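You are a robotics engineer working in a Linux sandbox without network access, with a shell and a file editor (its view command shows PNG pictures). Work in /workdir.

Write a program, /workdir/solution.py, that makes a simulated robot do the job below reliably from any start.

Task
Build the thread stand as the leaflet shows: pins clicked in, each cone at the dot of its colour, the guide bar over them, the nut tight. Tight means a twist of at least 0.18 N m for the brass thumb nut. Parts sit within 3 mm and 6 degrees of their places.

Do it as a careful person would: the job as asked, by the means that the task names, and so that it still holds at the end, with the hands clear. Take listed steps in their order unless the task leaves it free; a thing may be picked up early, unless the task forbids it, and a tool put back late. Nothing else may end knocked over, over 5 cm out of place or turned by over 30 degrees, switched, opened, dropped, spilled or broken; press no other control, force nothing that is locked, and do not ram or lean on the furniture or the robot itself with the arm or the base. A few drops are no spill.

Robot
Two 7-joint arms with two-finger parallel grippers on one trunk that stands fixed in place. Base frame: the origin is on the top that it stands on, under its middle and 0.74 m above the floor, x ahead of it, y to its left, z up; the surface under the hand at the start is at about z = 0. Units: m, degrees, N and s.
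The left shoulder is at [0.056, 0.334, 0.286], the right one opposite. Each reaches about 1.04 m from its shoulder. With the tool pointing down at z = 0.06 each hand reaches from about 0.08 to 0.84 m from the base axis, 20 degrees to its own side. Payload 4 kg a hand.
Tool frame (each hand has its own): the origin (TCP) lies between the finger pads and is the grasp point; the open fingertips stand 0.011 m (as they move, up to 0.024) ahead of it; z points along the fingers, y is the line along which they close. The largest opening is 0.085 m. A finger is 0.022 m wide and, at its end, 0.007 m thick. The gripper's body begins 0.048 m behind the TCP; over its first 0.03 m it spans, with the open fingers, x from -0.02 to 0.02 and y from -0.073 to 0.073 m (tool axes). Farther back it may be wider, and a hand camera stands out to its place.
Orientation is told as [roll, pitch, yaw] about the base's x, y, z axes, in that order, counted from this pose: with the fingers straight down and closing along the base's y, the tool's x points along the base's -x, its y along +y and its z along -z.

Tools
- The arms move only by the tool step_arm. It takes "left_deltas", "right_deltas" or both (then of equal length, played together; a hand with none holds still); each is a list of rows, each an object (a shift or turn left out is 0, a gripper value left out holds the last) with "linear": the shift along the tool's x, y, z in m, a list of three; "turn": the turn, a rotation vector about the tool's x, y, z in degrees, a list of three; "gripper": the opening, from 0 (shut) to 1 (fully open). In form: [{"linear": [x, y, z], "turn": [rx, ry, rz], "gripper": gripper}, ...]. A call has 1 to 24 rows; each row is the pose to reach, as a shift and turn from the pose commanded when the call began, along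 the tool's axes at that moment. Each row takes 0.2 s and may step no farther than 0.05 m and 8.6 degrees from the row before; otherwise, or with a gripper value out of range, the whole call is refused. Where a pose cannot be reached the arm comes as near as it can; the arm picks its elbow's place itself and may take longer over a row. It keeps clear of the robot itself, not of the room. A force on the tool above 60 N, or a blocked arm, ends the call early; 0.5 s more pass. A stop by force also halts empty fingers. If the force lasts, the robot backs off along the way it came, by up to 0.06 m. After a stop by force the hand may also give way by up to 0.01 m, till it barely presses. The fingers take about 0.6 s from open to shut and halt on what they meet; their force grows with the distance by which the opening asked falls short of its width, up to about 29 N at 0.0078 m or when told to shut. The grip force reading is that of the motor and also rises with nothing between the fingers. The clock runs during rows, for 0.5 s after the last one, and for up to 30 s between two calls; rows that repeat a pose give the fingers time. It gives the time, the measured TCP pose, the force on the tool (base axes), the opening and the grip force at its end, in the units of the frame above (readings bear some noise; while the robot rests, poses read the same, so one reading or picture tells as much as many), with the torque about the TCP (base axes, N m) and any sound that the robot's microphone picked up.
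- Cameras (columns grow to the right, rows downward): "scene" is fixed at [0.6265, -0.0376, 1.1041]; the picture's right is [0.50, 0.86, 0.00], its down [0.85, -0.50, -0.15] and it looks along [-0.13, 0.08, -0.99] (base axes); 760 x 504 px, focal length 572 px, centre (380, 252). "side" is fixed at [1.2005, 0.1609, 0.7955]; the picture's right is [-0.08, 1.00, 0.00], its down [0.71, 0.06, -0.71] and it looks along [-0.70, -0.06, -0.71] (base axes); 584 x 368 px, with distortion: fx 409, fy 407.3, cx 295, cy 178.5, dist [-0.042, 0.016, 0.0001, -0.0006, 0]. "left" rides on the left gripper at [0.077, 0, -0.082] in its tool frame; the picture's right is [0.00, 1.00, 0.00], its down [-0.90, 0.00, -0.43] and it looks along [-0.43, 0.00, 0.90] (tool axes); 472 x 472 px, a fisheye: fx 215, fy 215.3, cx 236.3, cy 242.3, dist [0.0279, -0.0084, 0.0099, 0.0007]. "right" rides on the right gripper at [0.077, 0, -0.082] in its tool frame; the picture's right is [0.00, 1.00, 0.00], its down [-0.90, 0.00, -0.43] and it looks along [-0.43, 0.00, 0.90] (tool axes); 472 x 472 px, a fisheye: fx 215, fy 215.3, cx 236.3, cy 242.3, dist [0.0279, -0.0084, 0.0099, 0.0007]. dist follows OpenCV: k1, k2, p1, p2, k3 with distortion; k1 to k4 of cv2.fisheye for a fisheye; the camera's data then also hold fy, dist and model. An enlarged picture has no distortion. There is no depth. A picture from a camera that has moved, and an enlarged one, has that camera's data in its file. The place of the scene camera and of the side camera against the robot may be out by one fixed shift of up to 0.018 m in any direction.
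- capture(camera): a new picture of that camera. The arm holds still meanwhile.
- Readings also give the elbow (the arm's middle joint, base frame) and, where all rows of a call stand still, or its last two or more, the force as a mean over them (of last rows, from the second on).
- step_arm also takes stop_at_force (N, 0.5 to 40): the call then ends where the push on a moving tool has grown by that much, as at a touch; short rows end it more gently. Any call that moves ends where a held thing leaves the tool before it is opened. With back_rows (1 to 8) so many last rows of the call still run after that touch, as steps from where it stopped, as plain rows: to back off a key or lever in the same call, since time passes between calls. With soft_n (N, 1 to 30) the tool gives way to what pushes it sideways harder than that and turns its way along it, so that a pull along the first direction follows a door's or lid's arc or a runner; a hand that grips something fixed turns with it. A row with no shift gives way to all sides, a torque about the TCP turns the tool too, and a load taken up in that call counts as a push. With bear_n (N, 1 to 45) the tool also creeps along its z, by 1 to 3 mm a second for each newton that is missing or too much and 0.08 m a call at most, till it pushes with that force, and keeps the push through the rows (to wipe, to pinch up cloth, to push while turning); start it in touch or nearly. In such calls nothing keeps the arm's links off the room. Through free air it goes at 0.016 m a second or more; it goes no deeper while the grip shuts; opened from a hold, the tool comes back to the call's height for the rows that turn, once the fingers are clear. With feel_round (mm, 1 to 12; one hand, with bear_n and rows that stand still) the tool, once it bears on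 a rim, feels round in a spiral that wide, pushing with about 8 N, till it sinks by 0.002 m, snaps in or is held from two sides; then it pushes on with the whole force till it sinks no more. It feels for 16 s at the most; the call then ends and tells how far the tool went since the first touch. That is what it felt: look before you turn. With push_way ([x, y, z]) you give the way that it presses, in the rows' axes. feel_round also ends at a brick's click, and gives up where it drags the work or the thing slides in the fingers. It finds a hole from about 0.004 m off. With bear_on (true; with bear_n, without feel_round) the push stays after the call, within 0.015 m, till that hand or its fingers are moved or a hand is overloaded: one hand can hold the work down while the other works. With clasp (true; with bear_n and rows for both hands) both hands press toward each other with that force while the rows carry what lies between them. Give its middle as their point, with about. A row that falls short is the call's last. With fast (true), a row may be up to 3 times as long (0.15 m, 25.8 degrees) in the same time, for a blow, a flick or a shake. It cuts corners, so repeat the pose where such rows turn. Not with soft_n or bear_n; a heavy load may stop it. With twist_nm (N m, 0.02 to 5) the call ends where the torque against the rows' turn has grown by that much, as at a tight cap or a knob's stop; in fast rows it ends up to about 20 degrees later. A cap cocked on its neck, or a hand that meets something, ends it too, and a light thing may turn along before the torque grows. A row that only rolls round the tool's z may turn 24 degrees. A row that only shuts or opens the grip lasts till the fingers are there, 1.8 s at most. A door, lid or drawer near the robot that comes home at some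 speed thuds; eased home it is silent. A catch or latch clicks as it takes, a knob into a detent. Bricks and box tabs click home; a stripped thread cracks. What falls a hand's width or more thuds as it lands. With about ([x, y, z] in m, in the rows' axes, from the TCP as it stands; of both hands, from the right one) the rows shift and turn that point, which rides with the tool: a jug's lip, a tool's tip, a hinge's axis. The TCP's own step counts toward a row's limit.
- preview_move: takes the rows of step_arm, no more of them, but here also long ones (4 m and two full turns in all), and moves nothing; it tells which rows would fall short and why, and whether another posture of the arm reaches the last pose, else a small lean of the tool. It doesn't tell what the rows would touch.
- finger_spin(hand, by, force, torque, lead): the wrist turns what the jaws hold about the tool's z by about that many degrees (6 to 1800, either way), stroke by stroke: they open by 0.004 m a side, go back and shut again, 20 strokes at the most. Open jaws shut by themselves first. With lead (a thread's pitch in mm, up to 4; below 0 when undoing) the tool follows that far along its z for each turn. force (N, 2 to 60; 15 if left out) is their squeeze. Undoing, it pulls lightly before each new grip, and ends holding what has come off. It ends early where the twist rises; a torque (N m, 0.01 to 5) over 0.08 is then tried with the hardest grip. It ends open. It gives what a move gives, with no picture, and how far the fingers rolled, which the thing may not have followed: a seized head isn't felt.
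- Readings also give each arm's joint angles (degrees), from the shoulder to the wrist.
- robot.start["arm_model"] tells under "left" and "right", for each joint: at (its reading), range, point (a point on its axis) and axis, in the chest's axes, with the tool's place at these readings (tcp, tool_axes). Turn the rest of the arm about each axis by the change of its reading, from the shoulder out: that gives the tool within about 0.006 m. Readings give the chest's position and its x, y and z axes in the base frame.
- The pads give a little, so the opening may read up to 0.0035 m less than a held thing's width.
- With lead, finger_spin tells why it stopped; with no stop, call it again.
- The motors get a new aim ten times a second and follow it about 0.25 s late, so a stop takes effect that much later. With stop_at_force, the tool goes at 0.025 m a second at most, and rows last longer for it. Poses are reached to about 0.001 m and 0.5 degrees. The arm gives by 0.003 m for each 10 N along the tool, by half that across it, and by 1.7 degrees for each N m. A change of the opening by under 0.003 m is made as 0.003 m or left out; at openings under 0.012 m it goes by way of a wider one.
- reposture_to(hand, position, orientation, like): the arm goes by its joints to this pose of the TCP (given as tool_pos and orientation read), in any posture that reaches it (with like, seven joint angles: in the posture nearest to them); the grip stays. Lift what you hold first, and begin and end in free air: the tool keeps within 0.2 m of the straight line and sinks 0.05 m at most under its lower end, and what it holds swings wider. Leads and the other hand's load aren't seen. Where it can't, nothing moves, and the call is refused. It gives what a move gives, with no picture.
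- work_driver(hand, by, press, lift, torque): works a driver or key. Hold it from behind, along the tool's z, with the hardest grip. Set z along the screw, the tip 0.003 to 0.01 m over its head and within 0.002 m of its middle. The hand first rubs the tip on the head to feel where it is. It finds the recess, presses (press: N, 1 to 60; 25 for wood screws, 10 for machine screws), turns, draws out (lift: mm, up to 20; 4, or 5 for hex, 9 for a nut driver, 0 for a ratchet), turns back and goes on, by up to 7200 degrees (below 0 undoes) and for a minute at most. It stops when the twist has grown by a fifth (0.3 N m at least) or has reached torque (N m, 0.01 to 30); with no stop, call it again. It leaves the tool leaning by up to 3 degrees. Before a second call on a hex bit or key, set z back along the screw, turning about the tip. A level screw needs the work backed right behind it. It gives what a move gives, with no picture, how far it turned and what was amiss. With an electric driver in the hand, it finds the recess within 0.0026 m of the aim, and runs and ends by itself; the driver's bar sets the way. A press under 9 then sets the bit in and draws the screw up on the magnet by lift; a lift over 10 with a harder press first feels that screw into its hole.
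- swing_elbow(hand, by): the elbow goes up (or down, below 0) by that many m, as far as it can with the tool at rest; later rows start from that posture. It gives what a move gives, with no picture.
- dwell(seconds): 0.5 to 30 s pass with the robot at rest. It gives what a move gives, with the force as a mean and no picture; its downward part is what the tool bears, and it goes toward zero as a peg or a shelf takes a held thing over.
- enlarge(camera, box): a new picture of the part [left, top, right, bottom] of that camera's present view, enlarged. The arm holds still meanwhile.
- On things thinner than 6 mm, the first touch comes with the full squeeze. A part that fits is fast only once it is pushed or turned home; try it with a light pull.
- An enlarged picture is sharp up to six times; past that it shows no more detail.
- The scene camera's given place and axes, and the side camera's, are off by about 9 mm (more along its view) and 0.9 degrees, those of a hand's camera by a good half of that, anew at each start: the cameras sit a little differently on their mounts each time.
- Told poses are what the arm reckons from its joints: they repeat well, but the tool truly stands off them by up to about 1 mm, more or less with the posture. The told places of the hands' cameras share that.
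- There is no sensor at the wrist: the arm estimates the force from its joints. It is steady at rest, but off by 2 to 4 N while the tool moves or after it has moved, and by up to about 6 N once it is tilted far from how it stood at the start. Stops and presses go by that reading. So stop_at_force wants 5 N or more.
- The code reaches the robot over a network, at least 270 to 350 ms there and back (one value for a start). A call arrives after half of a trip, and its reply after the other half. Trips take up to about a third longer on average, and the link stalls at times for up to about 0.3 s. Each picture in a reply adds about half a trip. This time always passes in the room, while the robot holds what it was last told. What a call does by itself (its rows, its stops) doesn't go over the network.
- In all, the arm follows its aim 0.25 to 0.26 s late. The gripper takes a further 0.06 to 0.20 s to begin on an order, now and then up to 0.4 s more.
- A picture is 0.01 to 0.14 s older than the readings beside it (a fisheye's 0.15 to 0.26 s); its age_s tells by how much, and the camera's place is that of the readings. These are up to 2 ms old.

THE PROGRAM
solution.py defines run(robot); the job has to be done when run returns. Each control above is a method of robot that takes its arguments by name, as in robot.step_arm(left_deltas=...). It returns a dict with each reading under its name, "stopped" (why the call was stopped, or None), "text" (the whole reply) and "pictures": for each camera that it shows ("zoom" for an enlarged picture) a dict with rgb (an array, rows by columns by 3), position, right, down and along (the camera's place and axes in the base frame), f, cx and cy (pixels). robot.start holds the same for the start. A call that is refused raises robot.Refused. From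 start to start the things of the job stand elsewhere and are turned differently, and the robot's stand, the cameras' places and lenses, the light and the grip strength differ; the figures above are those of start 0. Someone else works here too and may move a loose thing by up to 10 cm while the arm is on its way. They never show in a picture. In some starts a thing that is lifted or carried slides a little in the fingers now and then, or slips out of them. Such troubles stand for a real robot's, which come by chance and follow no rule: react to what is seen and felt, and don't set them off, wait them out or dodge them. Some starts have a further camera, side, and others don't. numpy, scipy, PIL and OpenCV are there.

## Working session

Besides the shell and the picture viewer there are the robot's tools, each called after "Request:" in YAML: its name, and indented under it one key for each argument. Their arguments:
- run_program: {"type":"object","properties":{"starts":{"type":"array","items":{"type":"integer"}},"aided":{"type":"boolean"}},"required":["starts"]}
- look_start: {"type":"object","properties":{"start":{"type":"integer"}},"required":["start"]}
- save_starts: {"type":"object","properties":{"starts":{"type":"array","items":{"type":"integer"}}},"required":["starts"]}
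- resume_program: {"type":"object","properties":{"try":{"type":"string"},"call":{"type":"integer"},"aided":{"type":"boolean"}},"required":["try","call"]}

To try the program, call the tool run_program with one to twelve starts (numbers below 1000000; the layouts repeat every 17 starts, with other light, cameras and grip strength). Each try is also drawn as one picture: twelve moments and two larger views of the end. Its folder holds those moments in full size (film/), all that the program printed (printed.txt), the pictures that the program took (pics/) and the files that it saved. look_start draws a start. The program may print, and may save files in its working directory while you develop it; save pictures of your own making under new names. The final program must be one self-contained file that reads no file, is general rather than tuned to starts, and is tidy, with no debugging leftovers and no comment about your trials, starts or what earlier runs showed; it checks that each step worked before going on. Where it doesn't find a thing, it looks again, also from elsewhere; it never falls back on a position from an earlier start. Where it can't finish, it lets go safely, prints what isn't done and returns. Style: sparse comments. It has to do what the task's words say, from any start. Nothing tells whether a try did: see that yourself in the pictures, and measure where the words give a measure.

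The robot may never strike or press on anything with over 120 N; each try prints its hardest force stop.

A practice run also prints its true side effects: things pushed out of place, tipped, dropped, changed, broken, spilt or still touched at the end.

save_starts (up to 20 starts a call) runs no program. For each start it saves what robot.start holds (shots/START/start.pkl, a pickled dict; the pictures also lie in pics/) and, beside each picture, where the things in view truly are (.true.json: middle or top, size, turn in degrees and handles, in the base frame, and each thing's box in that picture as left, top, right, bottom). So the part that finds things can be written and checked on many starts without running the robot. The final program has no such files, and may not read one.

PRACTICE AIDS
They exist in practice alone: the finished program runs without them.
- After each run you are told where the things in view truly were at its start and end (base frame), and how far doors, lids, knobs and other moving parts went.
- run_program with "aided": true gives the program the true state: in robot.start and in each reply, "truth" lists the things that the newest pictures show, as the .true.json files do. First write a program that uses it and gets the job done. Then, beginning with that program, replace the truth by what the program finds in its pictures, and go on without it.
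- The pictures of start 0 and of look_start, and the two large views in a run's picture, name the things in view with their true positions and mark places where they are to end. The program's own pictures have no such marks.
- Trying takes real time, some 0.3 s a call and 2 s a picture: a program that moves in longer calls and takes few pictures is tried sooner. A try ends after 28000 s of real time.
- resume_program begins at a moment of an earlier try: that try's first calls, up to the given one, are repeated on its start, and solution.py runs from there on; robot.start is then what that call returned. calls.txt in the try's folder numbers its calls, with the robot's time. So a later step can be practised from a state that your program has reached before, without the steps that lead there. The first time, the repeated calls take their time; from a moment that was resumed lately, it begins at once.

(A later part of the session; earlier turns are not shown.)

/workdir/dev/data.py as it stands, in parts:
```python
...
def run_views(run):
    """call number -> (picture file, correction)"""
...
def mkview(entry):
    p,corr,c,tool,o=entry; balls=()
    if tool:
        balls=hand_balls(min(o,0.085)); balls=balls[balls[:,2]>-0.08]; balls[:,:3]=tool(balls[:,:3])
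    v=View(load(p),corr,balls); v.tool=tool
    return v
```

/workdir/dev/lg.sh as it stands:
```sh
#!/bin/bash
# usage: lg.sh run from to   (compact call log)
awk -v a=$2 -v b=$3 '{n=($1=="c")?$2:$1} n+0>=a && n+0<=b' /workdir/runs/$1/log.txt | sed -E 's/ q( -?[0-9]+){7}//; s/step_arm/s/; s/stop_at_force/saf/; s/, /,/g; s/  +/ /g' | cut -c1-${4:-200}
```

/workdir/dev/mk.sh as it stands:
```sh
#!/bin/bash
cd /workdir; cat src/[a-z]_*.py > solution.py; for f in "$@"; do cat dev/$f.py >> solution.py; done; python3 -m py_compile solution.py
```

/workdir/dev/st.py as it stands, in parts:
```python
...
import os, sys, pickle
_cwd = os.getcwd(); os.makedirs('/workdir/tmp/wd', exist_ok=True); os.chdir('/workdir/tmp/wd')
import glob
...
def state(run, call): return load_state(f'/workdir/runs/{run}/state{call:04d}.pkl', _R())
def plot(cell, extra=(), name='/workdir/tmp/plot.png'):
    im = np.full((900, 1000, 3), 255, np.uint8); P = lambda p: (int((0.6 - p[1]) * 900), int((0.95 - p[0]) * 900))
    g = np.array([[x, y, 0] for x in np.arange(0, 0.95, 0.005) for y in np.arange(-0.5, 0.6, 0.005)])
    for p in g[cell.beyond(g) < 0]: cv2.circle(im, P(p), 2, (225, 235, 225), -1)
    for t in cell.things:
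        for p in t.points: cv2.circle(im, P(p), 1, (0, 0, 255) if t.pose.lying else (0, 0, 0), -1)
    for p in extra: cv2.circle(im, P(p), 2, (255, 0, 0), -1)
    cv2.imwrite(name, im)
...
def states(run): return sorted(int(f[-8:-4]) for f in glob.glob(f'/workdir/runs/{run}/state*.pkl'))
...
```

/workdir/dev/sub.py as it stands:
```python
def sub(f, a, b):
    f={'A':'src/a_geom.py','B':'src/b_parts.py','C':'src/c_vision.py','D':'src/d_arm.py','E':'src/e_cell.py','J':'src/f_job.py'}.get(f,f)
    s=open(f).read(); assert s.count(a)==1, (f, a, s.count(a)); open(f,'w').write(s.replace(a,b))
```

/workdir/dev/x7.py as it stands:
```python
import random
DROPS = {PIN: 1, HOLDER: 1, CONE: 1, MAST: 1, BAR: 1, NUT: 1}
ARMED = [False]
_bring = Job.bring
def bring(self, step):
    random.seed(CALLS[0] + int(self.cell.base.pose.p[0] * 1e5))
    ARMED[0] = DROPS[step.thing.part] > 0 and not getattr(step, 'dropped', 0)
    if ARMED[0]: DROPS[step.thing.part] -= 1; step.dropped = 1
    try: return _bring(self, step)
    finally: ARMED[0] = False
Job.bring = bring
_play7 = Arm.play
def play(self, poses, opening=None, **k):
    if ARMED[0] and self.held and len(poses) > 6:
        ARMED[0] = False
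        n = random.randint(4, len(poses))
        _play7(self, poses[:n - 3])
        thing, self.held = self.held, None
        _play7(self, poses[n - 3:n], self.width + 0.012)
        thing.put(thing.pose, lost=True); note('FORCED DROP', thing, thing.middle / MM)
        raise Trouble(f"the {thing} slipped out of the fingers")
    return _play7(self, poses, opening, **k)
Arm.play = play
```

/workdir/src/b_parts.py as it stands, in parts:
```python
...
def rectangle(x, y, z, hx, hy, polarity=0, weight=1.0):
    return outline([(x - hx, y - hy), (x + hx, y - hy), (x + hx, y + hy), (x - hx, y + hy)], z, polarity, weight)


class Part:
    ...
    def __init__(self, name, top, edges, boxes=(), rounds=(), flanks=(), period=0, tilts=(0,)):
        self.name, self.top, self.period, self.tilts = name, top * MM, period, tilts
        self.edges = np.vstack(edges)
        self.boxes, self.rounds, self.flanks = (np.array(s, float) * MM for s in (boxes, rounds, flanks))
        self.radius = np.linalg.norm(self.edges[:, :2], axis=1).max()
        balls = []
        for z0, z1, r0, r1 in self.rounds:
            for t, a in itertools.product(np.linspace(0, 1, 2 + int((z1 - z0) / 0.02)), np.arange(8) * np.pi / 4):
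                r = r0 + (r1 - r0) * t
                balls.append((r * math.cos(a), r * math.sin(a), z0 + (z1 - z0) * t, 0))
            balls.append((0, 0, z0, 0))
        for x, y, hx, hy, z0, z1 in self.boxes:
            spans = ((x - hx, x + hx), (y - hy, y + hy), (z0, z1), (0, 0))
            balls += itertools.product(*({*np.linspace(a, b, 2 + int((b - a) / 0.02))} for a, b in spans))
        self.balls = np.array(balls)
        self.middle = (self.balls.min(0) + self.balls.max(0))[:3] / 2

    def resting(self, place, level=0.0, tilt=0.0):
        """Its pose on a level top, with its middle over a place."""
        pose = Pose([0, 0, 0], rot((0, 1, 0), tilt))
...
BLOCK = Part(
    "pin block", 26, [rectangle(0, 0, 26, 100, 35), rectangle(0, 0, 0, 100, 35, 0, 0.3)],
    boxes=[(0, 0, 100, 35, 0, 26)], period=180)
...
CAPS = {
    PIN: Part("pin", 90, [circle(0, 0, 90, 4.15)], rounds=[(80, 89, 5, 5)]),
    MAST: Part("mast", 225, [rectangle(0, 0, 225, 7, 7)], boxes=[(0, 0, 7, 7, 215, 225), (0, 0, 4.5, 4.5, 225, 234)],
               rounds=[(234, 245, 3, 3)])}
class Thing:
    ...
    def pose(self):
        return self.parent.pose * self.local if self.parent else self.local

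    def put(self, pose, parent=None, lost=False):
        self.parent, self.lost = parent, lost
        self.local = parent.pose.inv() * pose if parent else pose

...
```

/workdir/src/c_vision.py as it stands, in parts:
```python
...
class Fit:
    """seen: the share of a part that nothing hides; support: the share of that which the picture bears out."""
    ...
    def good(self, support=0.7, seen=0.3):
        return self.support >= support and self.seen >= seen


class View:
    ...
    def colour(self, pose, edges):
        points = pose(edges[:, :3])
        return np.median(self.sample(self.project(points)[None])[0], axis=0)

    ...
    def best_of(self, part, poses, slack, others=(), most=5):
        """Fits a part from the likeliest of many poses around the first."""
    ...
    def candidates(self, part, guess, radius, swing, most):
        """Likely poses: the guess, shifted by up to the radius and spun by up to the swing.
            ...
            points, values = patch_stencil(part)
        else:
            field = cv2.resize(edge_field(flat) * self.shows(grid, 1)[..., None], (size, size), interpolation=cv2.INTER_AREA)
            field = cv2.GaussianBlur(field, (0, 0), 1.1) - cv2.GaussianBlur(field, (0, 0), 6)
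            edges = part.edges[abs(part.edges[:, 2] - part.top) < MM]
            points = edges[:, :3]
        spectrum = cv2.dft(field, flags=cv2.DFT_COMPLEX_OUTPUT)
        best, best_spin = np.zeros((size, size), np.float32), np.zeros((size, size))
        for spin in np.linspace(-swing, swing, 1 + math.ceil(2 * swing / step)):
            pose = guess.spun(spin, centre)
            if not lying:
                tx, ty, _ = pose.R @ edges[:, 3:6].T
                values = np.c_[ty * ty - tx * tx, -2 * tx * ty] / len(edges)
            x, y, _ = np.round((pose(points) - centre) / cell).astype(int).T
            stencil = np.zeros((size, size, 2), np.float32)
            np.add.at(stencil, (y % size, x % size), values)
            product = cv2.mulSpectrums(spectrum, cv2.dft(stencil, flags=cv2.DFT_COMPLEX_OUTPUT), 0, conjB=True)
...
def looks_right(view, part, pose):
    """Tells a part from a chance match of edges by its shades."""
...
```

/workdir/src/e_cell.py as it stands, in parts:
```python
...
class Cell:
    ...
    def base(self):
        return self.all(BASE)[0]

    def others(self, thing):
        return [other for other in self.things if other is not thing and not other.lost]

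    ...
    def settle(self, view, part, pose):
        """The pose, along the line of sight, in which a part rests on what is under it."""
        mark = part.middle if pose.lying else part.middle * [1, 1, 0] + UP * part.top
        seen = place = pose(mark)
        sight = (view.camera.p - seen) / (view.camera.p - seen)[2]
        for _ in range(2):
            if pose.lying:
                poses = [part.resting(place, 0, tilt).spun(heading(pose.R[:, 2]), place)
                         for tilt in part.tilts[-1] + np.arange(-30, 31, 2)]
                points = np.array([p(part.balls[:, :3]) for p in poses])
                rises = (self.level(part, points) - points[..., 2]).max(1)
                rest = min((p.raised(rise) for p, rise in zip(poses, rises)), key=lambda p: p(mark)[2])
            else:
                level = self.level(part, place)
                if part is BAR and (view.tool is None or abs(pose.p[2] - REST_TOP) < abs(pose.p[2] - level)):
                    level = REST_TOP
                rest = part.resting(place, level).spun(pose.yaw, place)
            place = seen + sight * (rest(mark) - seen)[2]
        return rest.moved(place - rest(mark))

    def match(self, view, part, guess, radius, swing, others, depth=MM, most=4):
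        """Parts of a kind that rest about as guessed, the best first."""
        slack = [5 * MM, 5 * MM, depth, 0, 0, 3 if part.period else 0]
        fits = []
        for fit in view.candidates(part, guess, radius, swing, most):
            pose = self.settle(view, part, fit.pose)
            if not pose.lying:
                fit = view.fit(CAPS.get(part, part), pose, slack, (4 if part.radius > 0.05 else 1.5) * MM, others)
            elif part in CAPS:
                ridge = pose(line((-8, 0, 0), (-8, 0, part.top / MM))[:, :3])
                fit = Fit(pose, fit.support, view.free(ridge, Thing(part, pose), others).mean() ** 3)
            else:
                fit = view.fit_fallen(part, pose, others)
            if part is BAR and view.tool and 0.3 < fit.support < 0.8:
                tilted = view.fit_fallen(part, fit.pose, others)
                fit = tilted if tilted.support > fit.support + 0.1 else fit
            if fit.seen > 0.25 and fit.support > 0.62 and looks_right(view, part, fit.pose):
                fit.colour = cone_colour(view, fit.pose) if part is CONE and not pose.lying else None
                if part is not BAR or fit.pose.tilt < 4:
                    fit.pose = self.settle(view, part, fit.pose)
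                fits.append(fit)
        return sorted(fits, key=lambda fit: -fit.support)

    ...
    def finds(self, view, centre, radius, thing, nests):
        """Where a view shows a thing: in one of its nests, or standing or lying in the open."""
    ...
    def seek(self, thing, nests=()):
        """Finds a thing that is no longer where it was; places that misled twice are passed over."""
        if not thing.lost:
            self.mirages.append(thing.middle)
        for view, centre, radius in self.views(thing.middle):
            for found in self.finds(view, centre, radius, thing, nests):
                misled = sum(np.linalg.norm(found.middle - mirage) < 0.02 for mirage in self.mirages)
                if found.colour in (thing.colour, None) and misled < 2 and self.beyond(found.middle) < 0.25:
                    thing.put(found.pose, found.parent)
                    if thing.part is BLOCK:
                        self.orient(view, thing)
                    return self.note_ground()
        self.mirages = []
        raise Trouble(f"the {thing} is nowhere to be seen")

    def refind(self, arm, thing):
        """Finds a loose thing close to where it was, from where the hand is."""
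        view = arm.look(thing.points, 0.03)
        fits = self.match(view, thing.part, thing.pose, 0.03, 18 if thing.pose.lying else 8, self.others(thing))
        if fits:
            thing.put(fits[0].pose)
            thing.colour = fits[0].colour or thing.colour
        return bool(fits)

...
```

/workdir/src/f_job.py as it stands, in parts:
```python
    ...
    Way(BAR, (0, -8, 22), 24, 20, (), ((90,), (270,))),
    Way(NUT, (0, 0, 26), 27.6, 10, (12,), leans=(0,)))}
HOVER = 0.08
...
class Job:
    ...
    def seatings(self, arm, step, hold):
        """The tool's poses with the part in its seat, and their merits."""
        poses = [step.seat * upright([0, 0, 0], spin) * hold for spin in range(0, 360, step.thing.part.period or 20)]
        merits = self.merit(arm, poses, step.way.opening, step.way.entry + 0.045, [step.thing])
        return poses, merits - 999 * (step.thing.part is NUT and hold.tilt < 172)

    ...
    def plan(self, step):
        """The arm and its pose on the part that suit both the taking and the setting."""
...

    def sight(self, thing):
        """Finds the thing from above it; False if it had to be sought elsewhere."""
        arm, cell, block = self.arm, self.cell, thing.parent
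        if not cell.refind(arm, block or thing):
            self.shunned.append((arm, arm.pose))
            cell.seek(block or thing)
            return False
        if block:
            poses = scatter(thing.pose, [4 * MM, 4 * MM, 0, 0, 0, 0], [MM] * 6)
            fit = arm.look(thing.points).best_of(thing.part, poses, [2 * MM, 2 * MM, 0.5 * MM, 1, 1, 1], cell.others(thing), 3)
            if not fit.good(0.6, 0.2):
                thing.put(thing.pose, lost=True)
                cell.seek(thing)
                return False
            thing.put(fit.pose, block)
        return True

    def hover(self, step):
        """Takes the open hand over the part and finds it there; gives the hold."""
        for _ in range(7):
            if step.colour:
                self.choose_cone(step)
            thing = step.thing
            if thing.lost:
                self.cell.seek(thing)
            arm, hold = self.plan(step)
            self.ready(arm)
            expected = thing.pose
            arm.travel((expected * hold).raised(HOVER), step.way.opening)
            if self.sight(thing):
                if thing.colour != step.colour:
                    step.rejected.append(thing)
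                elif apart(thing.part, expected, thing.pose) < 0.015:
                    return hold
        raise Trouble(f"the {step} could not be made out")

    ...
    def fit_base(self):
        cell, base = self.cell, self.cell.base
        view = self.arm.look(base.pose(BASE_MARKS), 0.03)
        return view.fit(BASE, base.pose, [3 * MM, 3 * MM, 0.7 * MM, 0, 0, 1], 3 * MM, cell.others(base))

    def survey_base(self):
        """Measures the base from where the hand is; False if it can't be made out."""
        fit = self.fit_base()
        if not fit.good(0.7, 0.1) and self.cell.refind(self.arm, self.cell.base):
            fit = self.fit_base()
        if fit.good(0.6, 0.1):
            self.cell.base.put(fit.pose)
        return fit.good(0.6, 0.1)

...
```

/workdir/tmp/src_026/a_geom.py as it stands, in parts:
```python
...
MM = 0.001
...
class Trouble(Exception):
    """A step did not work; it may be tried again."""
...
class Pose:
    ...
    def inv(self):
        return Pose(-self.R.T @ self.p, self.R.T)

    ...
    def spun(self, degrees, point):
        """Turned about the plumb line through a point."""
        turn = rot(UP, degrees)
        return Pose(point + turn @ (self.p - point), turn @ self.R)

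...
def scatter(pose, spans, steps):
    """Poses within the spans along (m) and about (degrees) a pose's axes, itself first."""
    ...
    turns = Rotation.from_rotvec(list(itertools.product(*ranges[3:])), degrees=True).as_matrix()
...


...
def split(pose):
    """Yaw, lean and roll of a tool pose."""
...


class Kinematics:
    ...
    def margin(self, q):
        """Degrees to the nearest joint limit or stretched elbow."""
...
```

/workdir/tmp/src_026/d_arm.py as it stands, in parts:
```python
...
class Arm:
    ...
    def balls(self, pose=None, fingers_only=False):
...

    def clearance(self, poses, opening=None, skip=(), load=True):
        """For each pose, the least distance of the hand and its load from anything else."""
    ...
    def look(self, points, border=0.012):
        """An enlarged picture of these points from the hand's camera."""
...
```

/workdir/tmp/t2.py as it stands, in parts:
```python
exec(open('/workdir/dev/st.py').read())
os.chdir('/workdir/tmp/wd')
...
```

View /workdir/tmp/m.jpg

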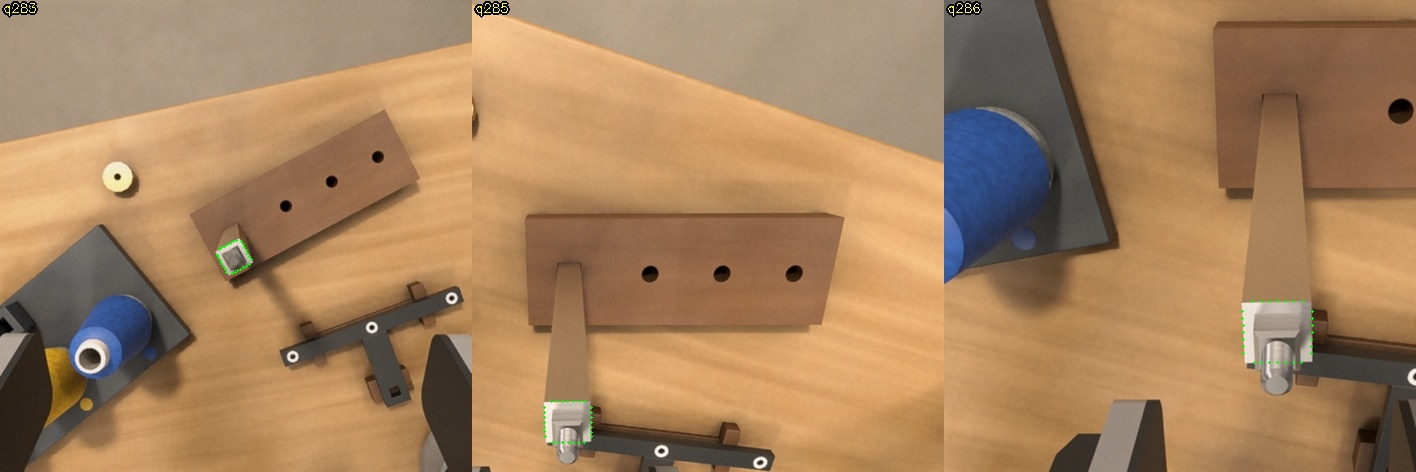

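```bash
cd /workdir && dev/lg.sh 027_start20 270 322 150 | grep -v "^ c" | head -40;  dev/lg.sh 027_start4 212 360 150 | grep -v "^ c" | uniq -f2 | head -90
```

```text
272 550s refind pin block [ 0.33 -0.2 0. ] tilt 0 dz 0.2 sup 0.99 seen 0.74 
273 550s sight best_of mast [-0.07 0.4 0.21] [-0. 0.02 -0.01] sup 0.86 seen 0.55
276 556s fetch fit mast [ 0.06 0.07 -0.17] [-0.03 0.01 -0.22] sup 0.91 seen 0.54
279 562s !! TROUBLE in bring the mast slipped out of the fingers
279 562s -> recover mast
281 566s -> seek mast 
283 569s finds best_of mast [0. 0. 0.] [0. 0. 0.] sup 0.0 seen 0.0
283 569s finds best_of mast [0.01 0.02 3. ] [-0.01 0.01 0.01] sup 0.96 seen 1.0
283 569s at mast [319.57 -63.49 4. ] 61 tilt 0
283 569s plan left [-209. 0. 0.] hold [90. 0. 0.] [ 0. 0. 208.] [319.57 -63.49 4. ]
285 572s refind pin block [10.94 20.44 0. ] tilt 0 dz -0.8 sup 0.67 seen 0.81 
286 572s sight best_of mast [-1.87 -0.74 0.02] [-0.11 0.07 -0.04] sup 0.05 seen 0.67
286 572s -> seek mast
288 578s spot mast nothing
288 578s spot mast lying nothing
290 587s spot mast [322.56 -60.65 26. ] tilt 0 dz -0.4 sup 0.68 seen 1.0 
290 587s spot mast lying nothing
293 600s spot mast [332.29 -61.48 26. ] tilt 0 dz -0.1 sup 1.0 seen 0.68 
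293 600s spot mast [355.2 300.12 0. ] tilt 0 dz -0.0 sup 0.73 seen 0.79 
294 600s spot mast [332.38 -61.68 26. ] tilt 0 dz 0.1 sup 0.96 seen 0.82 
294 600s spot mast [461.64 191.65 20. ] tilt 0 dz 0.0 sup 0.67 seen 0.64 
295 600s spot mast [524.3 102. 0. ] tilt 0 dz 0.0 sup 0.64 seen 0.89 
296 600s spot mast [332.32 -61.72 26. ] tilt 0 dz 0.0 sup 0.96 seen 0.82 
296 600s spot mast [383.05 296.67 0. ] tilt 0 dz -0.0 sup 0.68 seen 0.79 
297 600s spot mast [524.18 102.02 0. ] tilt 0 dz 0.0 sup 0.72 seen 0.89 
297 600s spot mast [ 455.69 -289.79 0. ] tilt 0 dz 0.0 sup 0.64 seen 0.79 
298 600s spot mast [468.91 536.44 0. ] tilt 0 dz -0.1 sup 0.78 seen 0.82 
298 600s spot mast [467.72 591.66 0. ] tilt 0 dz 0.0 sup 0.74 seen 0.82 
298 600s spot mast [493.89 564.72 0. ] tilt 0 dz 0.1 sup 0.74 seen 0.82 
298 600s spot mast [355.05 300.22 0. ] tilt 0 dz 0.1 sup 0.73 seen 0.79 
299 600s spot mast nothing
302 621s spot mast [325.11 225.18 0. ] tilt 0 dz -0.1 sup 0.68 seen 0.79 
302 621s spot mast lying nothing
304 628s spot mast nothing
304 628s spot mast lying nothing
306 636s spot mast [459.21 225.3 0. ] tilt 0 dz -0.3 sup 0.86 seen 0.79 
306 636s spot mast [391.36 542.8 0. ] tilt 0 dz 0.0 sup 0.83 seen 0.64 
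306 636s spot mast lying nothing
309 644s spot mast nothing
309 644s spot mast lying nothing
212 424s FORCED DROP red cone [649.69 320.69 202.97]
212 424s !! TROUBLE in bring the red cone slipped out of the fingers
212 424s -> recover red cone
214 427s -> seek red cone 
216 431s finds best_of cone [0. 0. 0.] [0. 0. 0.] sup 0.0 seen 0.0
216 431s spot cone [577.27 180. 0. ] tilt 0 dz -0.3 sup 0.97 seen 0.72 blue
216 431s spot cone [610.05 348.14 0. ] tilt 0 dz -1.0 sup 0.96 seen 0.71 black
216 431s spot cone [664.75 373.5 30.01] tilt 97 dz -1.5 sup 0.86 seen 0.45 
216 431s at red cone [664.75 373.5 30.01] -40 tilt 97
216 431s plan left [-220. 32. 0.] hold [ 0. -65. 0.] [-8.28 0. 73.23] [664.75 373.5 30.01]
218 437s refind cone lying nothing
218 437s -> seek red cone
220 440s spot cone [494.83 425.65 0. ] tilt 0 dz 0.1 sup 0.92 seen 0.76 yellow
220 440s spot cone [610.73 347.33 0. ] tilt 0 dz -0.7 sup 0.91 seen 0.86 black
220 440s spot cone [665.47 373.04 30.01] tilt 97 dz 1.5 sup 0.84 seen 0.47 
220 440s at red cone [665.47 373.04 30.01] -40 tilt 97
220 440s plan left [-40. -32. 0.] hold [-180. 65. 0.] [-8.28 0. 73.23] [665.47 373.04 30.01]
225 453s refind cone [1.49 3.34 0. ] tilt 97 dz -0.5 sup 0.98 seen 0.84 
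230 463s gauge fit cone [-0.35 0.82 0.22] [0.07 0.12 0.2 ] sup 0.89 seen 0.87
230 463s gauge best_of cone [-0.43 0.84 0.27] [0.06 0.11 0.19] sup 0.89 seen 0.87
235 480s gauge fit cone [ 0.01 -0.18 -0.16] [-0.11 0.03 -0. ] sup 0.92 seen 0.85
235 480s gauge best_of cone [ 0.01 -0.18 -0.16] [-0.11 0.03 -0. ] sup 0.92 seen 0.85
236 480s fit_base fit base [ 1.83 0.04 -0.09] [-0. -0. -0.05] sup 0.91 seen 0.03
237 480s refind base nothing
237 480s -> seek base
239 487s spot base nothing
243 498s spot base [344.65 171.42 0. ] tilt 0 dz 0.4 sup 0.75 seen 0.61 
243 498s spot base [365. 243.49 0. ] tilt 0 dz 0.5 sup 0.7 seen 0.62 
243 498s at base [344.65 171.42 0. ] 164 tilt 0
247 511s gauge fit cone [-0.03 -0.12 -0.05] [-0.15 0.05 -0. ] sup 0.92 seen 0.87
247 511s gauge best_of cone [-0.05 -0.19 0.12] [-0.25 0.11 -0.01] sup 0.94 seen 0.87
248 511s fit_base fit base [ 2.26 -1.16 -0.02] [0. 0. 0.17] sup 0.68 seen 0.08
249 511s refind base nothing
249 511s -> seek base
253 520s spot base nothing
257 533s spot base [344.93 171.31 0. ] tilt 0 dz 0.6 sup 0.75 seen 0.61 
257 533s spot base [365.31 243.4 0. ] tilt 0 dz 0.6 sup 0.68 seen 0.62 
258 533s spot base [345.93 173.1 0. ] tilt 0 dz 16.8 sup 0.97 seen 0.63 
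258 533s spot base [366.75 246.21 0. ] tilt 0 dz 13.0 sup 0.68 seen 0.62 
259 533s spot base [345.88 173.05 0. ] tilt 0 dz 17.0 sup 0.97 seen 0.63 
260 533s spot base nothing
261 533s spot base [345.92 173.11 0. ] tilt 0 dz 17.1 sup 0.97 seen 0.63 
261 533s spot base [366.77 246.19 0. ] tilt 0 dz 11.7 sup 0.7 seen 0.62 
261 533s spot base [421.84 151.75 0. ] tilt 0 dz 10.3 sup 0.66 seen 0.46 
262 533s spot base [346.35 173.1 0. ] tilt 0 dz 10.9 sup 0.97 seen 0.32 
263 533s spot base [366.71 246.07 0. ] tilt 0 dz 11.0 sup 0.72 seen 0.59 
264 533s spot base nothing
270 597s spot base [349.23 171.13 0. ] tilt 0 dz 2.7 sup 0.97 seen 0.62 
270 597s spot base [369.88 243.72 0. ] tilt 0 dz 2.8 sup 0.71 seen 0.62 
272 603s spot base [292.89 263.36 0. ] tilt 0 dz 2.1 sup 0.7 seen 0.36 
272 603s spot base [368.34 242. 0. ] tilt 0 dz 2.4 sup 0.62 seen 0.51 
274 610s spot base nothing
294 650s !! TROUBLE in seek the base is nowhere to be seen
294 650s -> recover red cone
299 663s gauge fit cone [-0. -0.08 -0.24] [-0.51 0.23 0. ] sup 0.84 seen 0.88
299 663s gauge best_of cone [-0.43 -0.88 -0.2 ] [-0.98 0.48 -0. ] sup 0.93 seen 0.88
300 663s fit_base fit base [ 1.75 -0.88 -0.08] [-0. -0. 0.09] sup 0.67 seen 0.02
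301 663s refind base nothing
301 663s -> seek base
305 672s spot base nothing
309 685s spot base [344.84 171.6 0. ] tilt 0 dz 0.7 sup 0.77 seen 0.61 
309 685s spot base [365.21 243.73 0. ] tilt 0 dz 0.8 sup 0.68 seen 0.62 
309 685s at base [344.84 171.6 0. ] 164 tilt 0
313 699s gauge fit cone [ 0.02 -0.1 0.04] [-0.17 0.05 0. ] sup 0.92 seen 0.88
313 699s gauge best_of cone [ 0.02 -0.1 0.04] [-0.17 0.05 0. ] sup 0.92 seen 0.88
314 699s fit_base fit base [ 1.59 -0.74 -0.02] [0. 0. 0.3] sup 0.57 seen 0.06
315 699s refind base nothing
315 699s -> seek base
319 708s spot base nothing
323 719s spot base [348.24 170.15 0. ] tilt 0 dz 1.4 sup 0.75 seen 0.61 
323 719s spot base [368.94 242.36 0. ] tilt 0 dz 1.4 sup 0.69 seen 0.62 
324 719s spot base [345.94 173.11 0. ] tilt 0 dz 16.9 sup 0.97 seen 0.63 
324 719s spot base [366.76 246.22 0. ] tilt 0 dz 12.6 sup 0.68 seen 0.62 
325 719s spot base [345.87 173.06 0. ] tilt 0 dz 16.8 sup 0.98 seen 0.63 
326 719s spot base nothing
327 719s spot base [345.93 173.11 0. ] tilt 0 dz 17.0 sup 0.97 seen 0.63 
327 719s spot base [366.71 246.29 0. ] tilt 0 dz 14.0 sup 0.7 seen 0.62 
327 719s spot base [421.8 151.77 0. ] tilt 0 dz 9.1 sup 0.67 seen 0.46 
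328 719s spot base [346.32 173.1 0. ] tilt 0 dz 11.4 sup 0.97 seen 0.32 
329 719s spot base [366.73 245.94 0. ] tilt 0 dz 8.6 sup 0.72 seen 0.59 
330 719s spot base nothing
338 778s spot base [346.8 171.01 0. ] tilt 0 dz 2.1 sup 0.97 seen 0.62 
338 778s spot base [367.35 243.47 0. ] tilt 0 dz 2.1 sup 0.7 seen 0.62 
340 785s spot base [292.69 263.28 0. ] tilt 0 dz 1.8 sup 0.68 seen 0.36 
344 794s spot base nothing
354 822s !! TROUBLE in seek the base is nowhere to be seen
354 822s -> recover red cone
355 826s -> put_down red cone
358 836s gauge fit cone [ 0.37 0.78 -0.19] [ 0.84 -0.48 -0. ] sup 0.95 seen 0.86
358 836s gauge best_of cone [ 0.42 0.84 -0.17] [ 0.88 -0.51 -0.01] sup 0.95 seen 0.86
```

```bash
cd /workdir && cat > tmp/t3.py <<'EOF'
exec(open('/workdir/dev/st.py').read())
os.chdir('/workdir/tmp/wd'); fs=[]
run='027_start20'; c0=279
job=state(run,c0); step=job.steps[0]; thing=step.thing; cell=job.cell
thing.put(step.origin.pose,step.origin.parent); block=thing.parent
log,V=run_views(run)
for c in (285,):
    v=mkview(V[c]); others=cell.others(block)
    for f in v.candidates(BLOCK,block.pose,0.03,8,8):
        fit=v.fit(BLOCK,cell.settle(v,BLOCK,f.pose),[5*MM,5*MM,MM,0,0,3],4*MM,others)
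        print(round(float(f.support),3),(f.pose.p-block.pose.p)/MM,round(f.pose.yaw-block.pose.yaw,1),(fit.pose.p-block.pose.p)/MM,round(fit.support,2),round(fit.seen,2),looks_right(v,BLOCK,fit.pose), v.colour(fit.pose,rectangle(0, 0, 26, 90, 25)),v.colour(fit.pose,rectangle(0, 0, 0, 125, 60)))
EOF
python3 tmp/t3.py; grep -h "refind pin block" runs/02[3-7]*/log.txt | awk '{print $(NF-2)}' | sort -n | uniq -c | head -20;  grep -h "refind pin block" runs/02[3-7]*/log.txt | grep -c nothing
```

```text
0.166 [1.57 0.   0.  ] -0.7 [ 1.31  0.11 -0.13] 0.55 0.82 True [148.39 104.52  72.83] [209.1  157.89 103.6 ]
0.108 [ -7.85 -15.7    0.  ] -0.7 [ -7.92 -16.32  -0.11] 0.35 0.81 True [151.17 105.7   73.42] [210.48 159.1  104.19]
0.099 [10.99 18.84  0.  ] -0.7 [ 9.63 18.32 -0.77] 0.65 0.81 True [148.5  104.71  73.15] [205.33 154.23 101.05]
0.094 [14.13 25.12  0.  ] 0.7 [13.04 24.58 -0.82] 0.65 0.81 True [150.76 105.04  72.62] [205.14 154.   100.85]
0.092 [ 6.28 10.99  0.  ] 0.7 [ 6.75 13.05 -0.78] 0.68 0.81 True [149.66 105.    73.44] [206.1  155.14 101.24]
0.091 [-3.14 -7.85  0.  ] 0.7 [-4.16 -6.91 -0.74] 0.71 0.81 True [150.46 105.41  72.89] [208.75 157.25 104.22]
      1 0.67
      1 0.82
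      1 0.85
      1 0.86
      2 0.9
      9 0.92
      2 0.93
      4 0.94
      5 0.95
      4 0.96
      2 0.97
      3 0.98
      3 0.99
      1 1.0
0
```

```bash
cd /workdir && cat >> tmp/t3.py <<'EOF'
    f=v.candidates(BLOCK,block.pose,0.03,8,8)[0]
    for reach in (1,1.5,2,3,4):
        fit=v.fit(BLOCK,cell.settle(v,BLOCK,f.pose),[5*MM,5*MM,MM,0,0,3],reach*MM,others); print(reach,(fit.pose.p-block.pose.p)/MM,round(fit.pose.yaw-block.pose.yaw,2),fit.support)
EOF
python3 tmp/t3.py | tail -5; for p in "cone holder" "cone \[" "guide bar" nut; do echo $p; grep -h "refind $p" runs/02[3-7]*/log.txt | grep -v "nothing" | sed 's/.*sup //' | awk '{printf "%.1f\n", $1-0.05}' | sort -n | uniq -c | tr '\n' ' '; grep -h "refind $p" runs/02[3-7]*/log.txt | grep -c nothing; done
```

```text
1 [ 1.32  0.11 -0.12] -0.99 0.5496254681647941
1.5 [ 1.32  0.11 -0.12] -0.99 0.5496254681647941
2 [ 1.32  0.11 -0.12] -0.99 0.5496254681647941
3 [ 1.32  0.11 -0.13] -0.99 0.5496254681647941
4 [ 1.31  0.11 -0.13] -0.99 0.5496254681647941
cone holder
      1 0.7      17 0.8       7 0.9 0
cone \[
     26 0.9 0
guide bar
      7 0.9 0
nut
      9 0.9 2
```

```bash
cd /workdir && python3 - <<'EOF'
exec(open('dev/sub.py').read())
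sub('C','''np.linspace(-swing, swing, 1 + math.ceil(2 * swing / step))''','''np.linspace(-swing, swing, 1 + 2 * math.ceil(swing / step))''')
sub('E','''for fit in view.candidates(part, guess, radius, swing, most):''','''for fit in view.candidates(part, guess, radius, swing, most) + [Fit(guess)]:''')
sub('E','''        if not thing.lost:
            self.mirages''','''        if not thing.lost and (thing.pose.lying or thing.part in CAPS):
            self.mirages''')
sub('E','''    def refind(self, arm, thing):''','''    def refind(self, arm, thing, support=0.0):''')
sub('E','''        if fits:
            thing.put(fits[0].pose)
            thing.colour = fits[0].colour or thing.colour
        return bool(fits)''','''        if not fits or fits[0].support < support:
            return False
        thing.put(fits[0].pose)
        thing.colour = fits[0].colour or thing.colour
        return True''')
s=open('src/f_job.py').read()
a=s.index('    def sight(self, thing):'); b=s.index('    def hover(')
s=s[:a]+'''    def sight(self, thing):
        """Finds the thing from above it; False if it had to be sought elsewhere."""
        arm, cell, block = self.arm, self.cell, thing.parent
        found = cell.refind(arm, block or thing, 0.78 if block else 0)
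        if block:
            poses = scatter(thing.pose, [4 * MM, 4 * MM, 0, 0, 0, 0], [MM] * 6)
            fit = arm.look(thing.points).best_of(thing.part, poses, [2 * MM, 2 * MM, 0.5 * MM, 1, 1, 1], cell.others(thing), 3)
            if fit.good(0.6, 0.2):
                thing.put(fit.pose, block)
                return True
            if found:
                thing.put(thing.pose, lost=True)
                raise Trouble(f"the {thing} is not in the block")
        if not found:
            self.shunned.append((arm, arm.pose))
            cell.seek(block or thing)
        return found

'''+s[b:]
open('src/f_job.py','w').write(s)
sub('J','''        """Measures the base from where the hand is; False if it can't be made out."""
        fit = self.fit_base()
''','''        """Measures the base from where the hand is; False if it is missing from its place."""
        fit = self.fit_base()
        if fit.seen < 0.1:
            return True
''')
EOF
dev/lg.sh 027_start4 505 530 150 | grep -v "^ c" | head -20; cat > tmp/t1.py <<'EOF'
exec(open('/workdir/dev/st.py').read())
for run in ('027_start4','027_start6'):
    job=state(run,states(run)[-1]); step=job.steps[0]; thing=step.thing; cell=job.cell
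    print(run,thing.pose.p/MM, thing.middle/MM, thing.pose.tilt, cell.base.pose.inv()(thing.middle)/MM)
    for arm in cell.arms:
        out=[]
        for cost,holds in step.way.holds(thing.pose.lying):
          for pose in [thing.pose]+[thing.pose.spun(180,thing.middle)]*thing.pose.lying:
            for h in holds:
                p=pose*h
                out.append((round(arm.clearance([p],step.way.opening,[thing],load=False)[0]/MM,1),round(arm.margin(p)),*np.round(split(p))))
        print(arm.hand,sorted(out)[::-1][:6])
    plot(cell,name=f'/workdir/tmp/plot{run[-1]}.png')
EOF
python3 tmp/t1.py;  python3 dev/mont.py tmp/m.jpg 2 600 $(ls runs/027_start4/v5*spot_nut*.jpg | tail -1) $(ls runs/027_start6/v*spot_pin*.jpg | tail -1)
```

```text
509 1147s refind nut [-2.41 1.8 0. ] tilt 0 dz 0.4 sup 0.99 seen 0.91 
512 1152s fetch fit nut [0.49 0.16 0.25] [ 0.09 -0.17 -0. ] sup 0.88 seen 0.9
517 1167s FORCED DROP nut [343.13 107.1 312.85]
517 1167s !! TROUBLE in bring the nut slipped out of the fingers
517 1167s -> recover nut
519 1170s -> seek nut 
521 1175s finds best_of nut [2.39 1.43 3.01] [-0. -0. 0.] sup 0.1 seen 0.89
521 1175s spot nut [356.17 103.32 20. ] tilt 0 dz 0.9 sup 1.0 seen 0.89 
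521 1175s at nut [356.17 103.32 20. ] 0 tilt 0
521 1175s !! TROUBLE in plan the nut is out of reach
521 1175s -> recover nut
523 1180s !! TROUBLE in plan the nut is out of reach
523 1180s -> recover nut
524 1181s !! TROUBLE in plan the nut is out of reach
524 1181s -> recover nut
525 1182s !! TROUBLE in plan the nut is out of reach
525 1182s -> recover nut
526 1184s !! TROUBLE in plan the nut is out of reach
526 1184s -> recover nut
527 1185s !! TROUBLE in plan the nut is out of reach
027_start4 [356.17 103.32  20.  ] [356.17 103.32  27.5 ] 0.0 [-29.08  63.45  26.54]
left [(np.float64(-21.7), 22, np.float64(80.0), np.float64(0.0), np.float64(0.0)), (np.float64(-21.7), 22, np.float64(60.0), np.float64(0.0), np.float64(0.0)), (np.float64(-21.7), 22, np.float64(40.0), np.float64(0.0), np.float64(0.0)), (np.float64(-21.7), 22, np.float64(20.0), np.float64(0.0), np.float64(0.0)), (np.float64(-21.7), 22, np.float64(-0.0), np.float64(0.0), np.float64(0.0)), (np.float64(-21.7), 22, np.float64(-80.0), np.float64(0.0), np.float64(0.0))]
right [(np.float64(-21.7), 40, np.float64(-0.0), np.float64(0.0), np.float64(0.0)), (np.float64(-21.7), 40, np.float64(-20.0), np.float64(0.0), np.float64(0.0)), (np.float64(-21.7), 40, np.float64(-40.0), np.float64(0.0), np.float64(0.0)), (np.float64(-21.7), 40, np.float64(-60.0), np.float64(0.0), np.float64(0.0)), (np.float64(-21.7), 40, np.float64(-80.0), np.float64(0.0), np.float64(0.0)), (np.float64(-21.7), 40, np.float64(-100.0), np.float64(0.0), np.float64(0.0))]
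027_start6 [ 252.89 -165.92   47.13] [ 221.93 -190.83   26.  ] 118.00000000000001 [-98.31 435.92  25.89]
left [(np.float64(-0.3), 26, np.float64(39.0), np.float64(-43.0), np.float64(0.0)), (np.float64(-0.3), 26, np.float64(-141.0), np.float64(43.0), np.float64(0.0)), (np.float64(-2.4), 37, np.float64(39.0), np.float64(-33.0), np.float64(0.0)), (np.float64(-2.4), 37, np.float64(-141.0), np.float64(33.0), np.float64(0.0)), (np.float64(-2.6), 38, np.float64(39.0), np.float64(-33.0), np.float64(0.0)), (np.float64(-2.6), 38, np.float64(-141.0), np.float64(33.0), np.float64(0.0))]
right [(np.float64(-2.4), -99, np.float64(39.0), np.float64(-33.0), np.float64(0.0)), (np.float64(-2.4), -99, np.float64(-141.0), np.float64(33.0), np.float64(0.0)), (np.float64(-2.6), -99, np.float64(39.0), np.float64(-33.0), np.float64(0.0)), (np.float64(-2.6), -99, np.float64(-141.0), np.float64(33.0), np.float64(0.0)), (np.float64(-20.0), 27, np.float64(-141.0), np.float64(-33.0), np.float64(0.0)), (np.float64(-20.0), -5, np.float64(39.0), np.float64(33.0), np.float64(0.0))]
```

View /workdir/tmp/m.jpg

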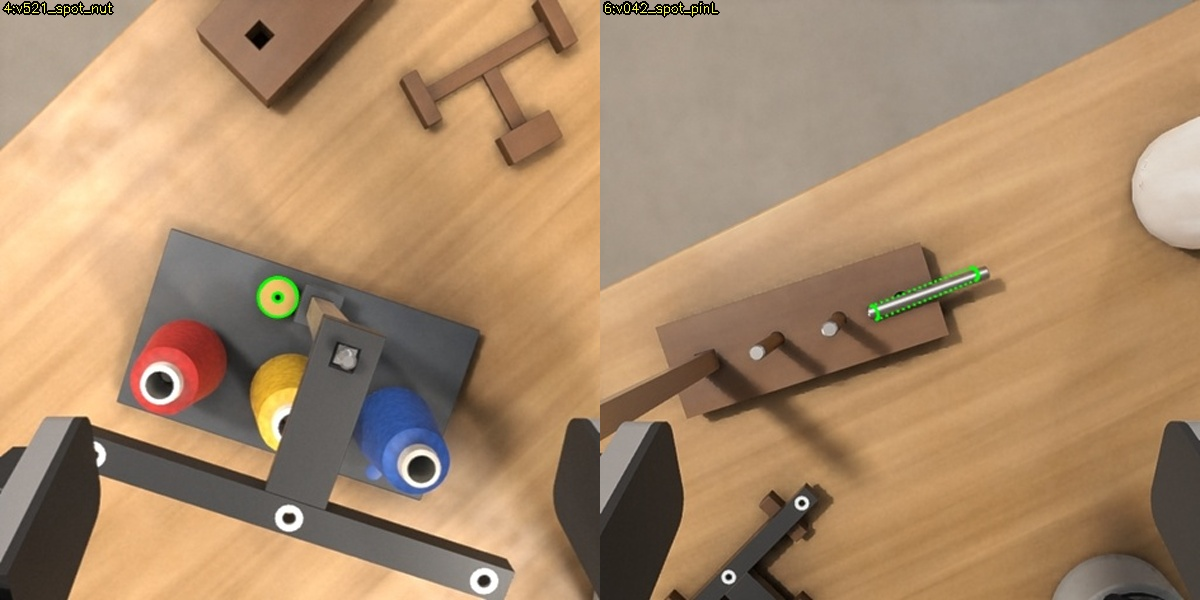

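```bash
cd /workdir && python3 - <<'EOF'
exec(open('dev/sub.py').read())
sub('B','''        self.middle = (self.balls.min(0) + self.balls.max(0))[:3] / 2
''','''        self.middle = (self.balls.min(0) + self.balls.max(0))[:3] / 2
        spans = [*self.rounds, *((z0, z1, hx, hx) for _, _, hx, _, z0, z1 in self.boxes)]
        self.keel = np.vstack([np.linspace((r0, 0, z0), (r1, 0, z1), 2 + int((z1 - z0) / (2 * MM))) for z0, z1, r0, r1 in spans])
''')
sub('E','''points = np.array([p(part.balls[:, :3]) for p in poses])
                rises''','''points = np.array([p(part.keel) for p in poses])
                rises''')
sub('J','''10, (12,), leans=(0,)))}''','''10, (12,)))}''')
EOF
cat > tmp/t1.py <<'EOF'
exec(open('/workdir/dev/st.py').read())
for run in ('027_start4','027_start6'):
    job=state(run,states(run)[-1]); step=job.steps[0]; thing=step.thing; cell=job.cell
    if run[-1]=='6':
        log,V=run_views(run); v=mkview(V[42]); f=next(cell.finds(v,thing.middle,0.2,thing,[])); thing.put(f.pose)
    print(run,thing.pose.p/MM, thing.middle/MM, thing.pose.tilt)
    t=time.process_time()
    try: arm,hold=job.plan(step); print(arm.hand,split(thing.pose*hold),split(hold),hold.p/MM,job.seatings(arm,step,hold)[1].max(),cell.clearing)
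    except Trouble as e: print(e)
    print(time.process_time()-t)
    for arm in cell.arms[:1]:
        out=[]
        for cost,holds in step.way.holds(thing.pose.lying):
          for pose in [thing.pose]+[thing.pose.spun(180,thing.middle)]*thing.pose.lying:
            for h in holds:
                p=pose*h
                out.append((round(float(arm.clearance([p],step.way.opening,[thing],load=False)[0]/MM),1),round(arm.margin(p)),*np.round(split(p)).tolist()))
        print(arm.hand,sorted(out)[::-1][:6])
EOF
python3 tmp/t1.py
```

```text
027_start4 [356.17 103.32  20.  ] [356.17 103.32  27.5 ] 0.0
the nut is out of reach
0.3745872240000001
left [(-6.3, 40, -220.0, -35.0, 0.0), (-7.6, 46, -180.0, -25.0, 0.0), (-7.9, 49, -240.0, -25.0, 0.0), (-7.9, 7, -60.0, 25.0, 0.0), (-8.0, 51, -220.0, -25.0, 0.0), (-9.1, 42, -240.0, -35.0, 0.0)]
027_start6 [ 187.14 -218.99   31.  ] [ 222.2  -190.78   31.  ] 90.0
left (-141.1764705882353, 25.0, 0.0) (0.0, -65.0, 0.0) [-23.3    0.    65.36] 129.88290051359584 (array([ 0.22, -0.19]), 0)
0.42998501199999994
left [(7.7, 41, -141.0, 25.0, 0.0), (5.7, 47, -141.0, 15.0, 0.0), (3.7, 48, 39.0, -5.0, 0.0), (3.7, 48, -141.0, 5.0, 0.0), (3.4, 35, -141.0, 35.0, 0.0), (3.3, 41, -141.0, 25.0, 0.0)]
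```

```bash
cd /workdir && sed -i 's/n = random.randint(4, len(poses))/n = random.randint(4, max(4, min(14, len(poses) - 3)))/' dev/x7.py; dev/mk.sh debug x7; echo built
```

```text
built
```

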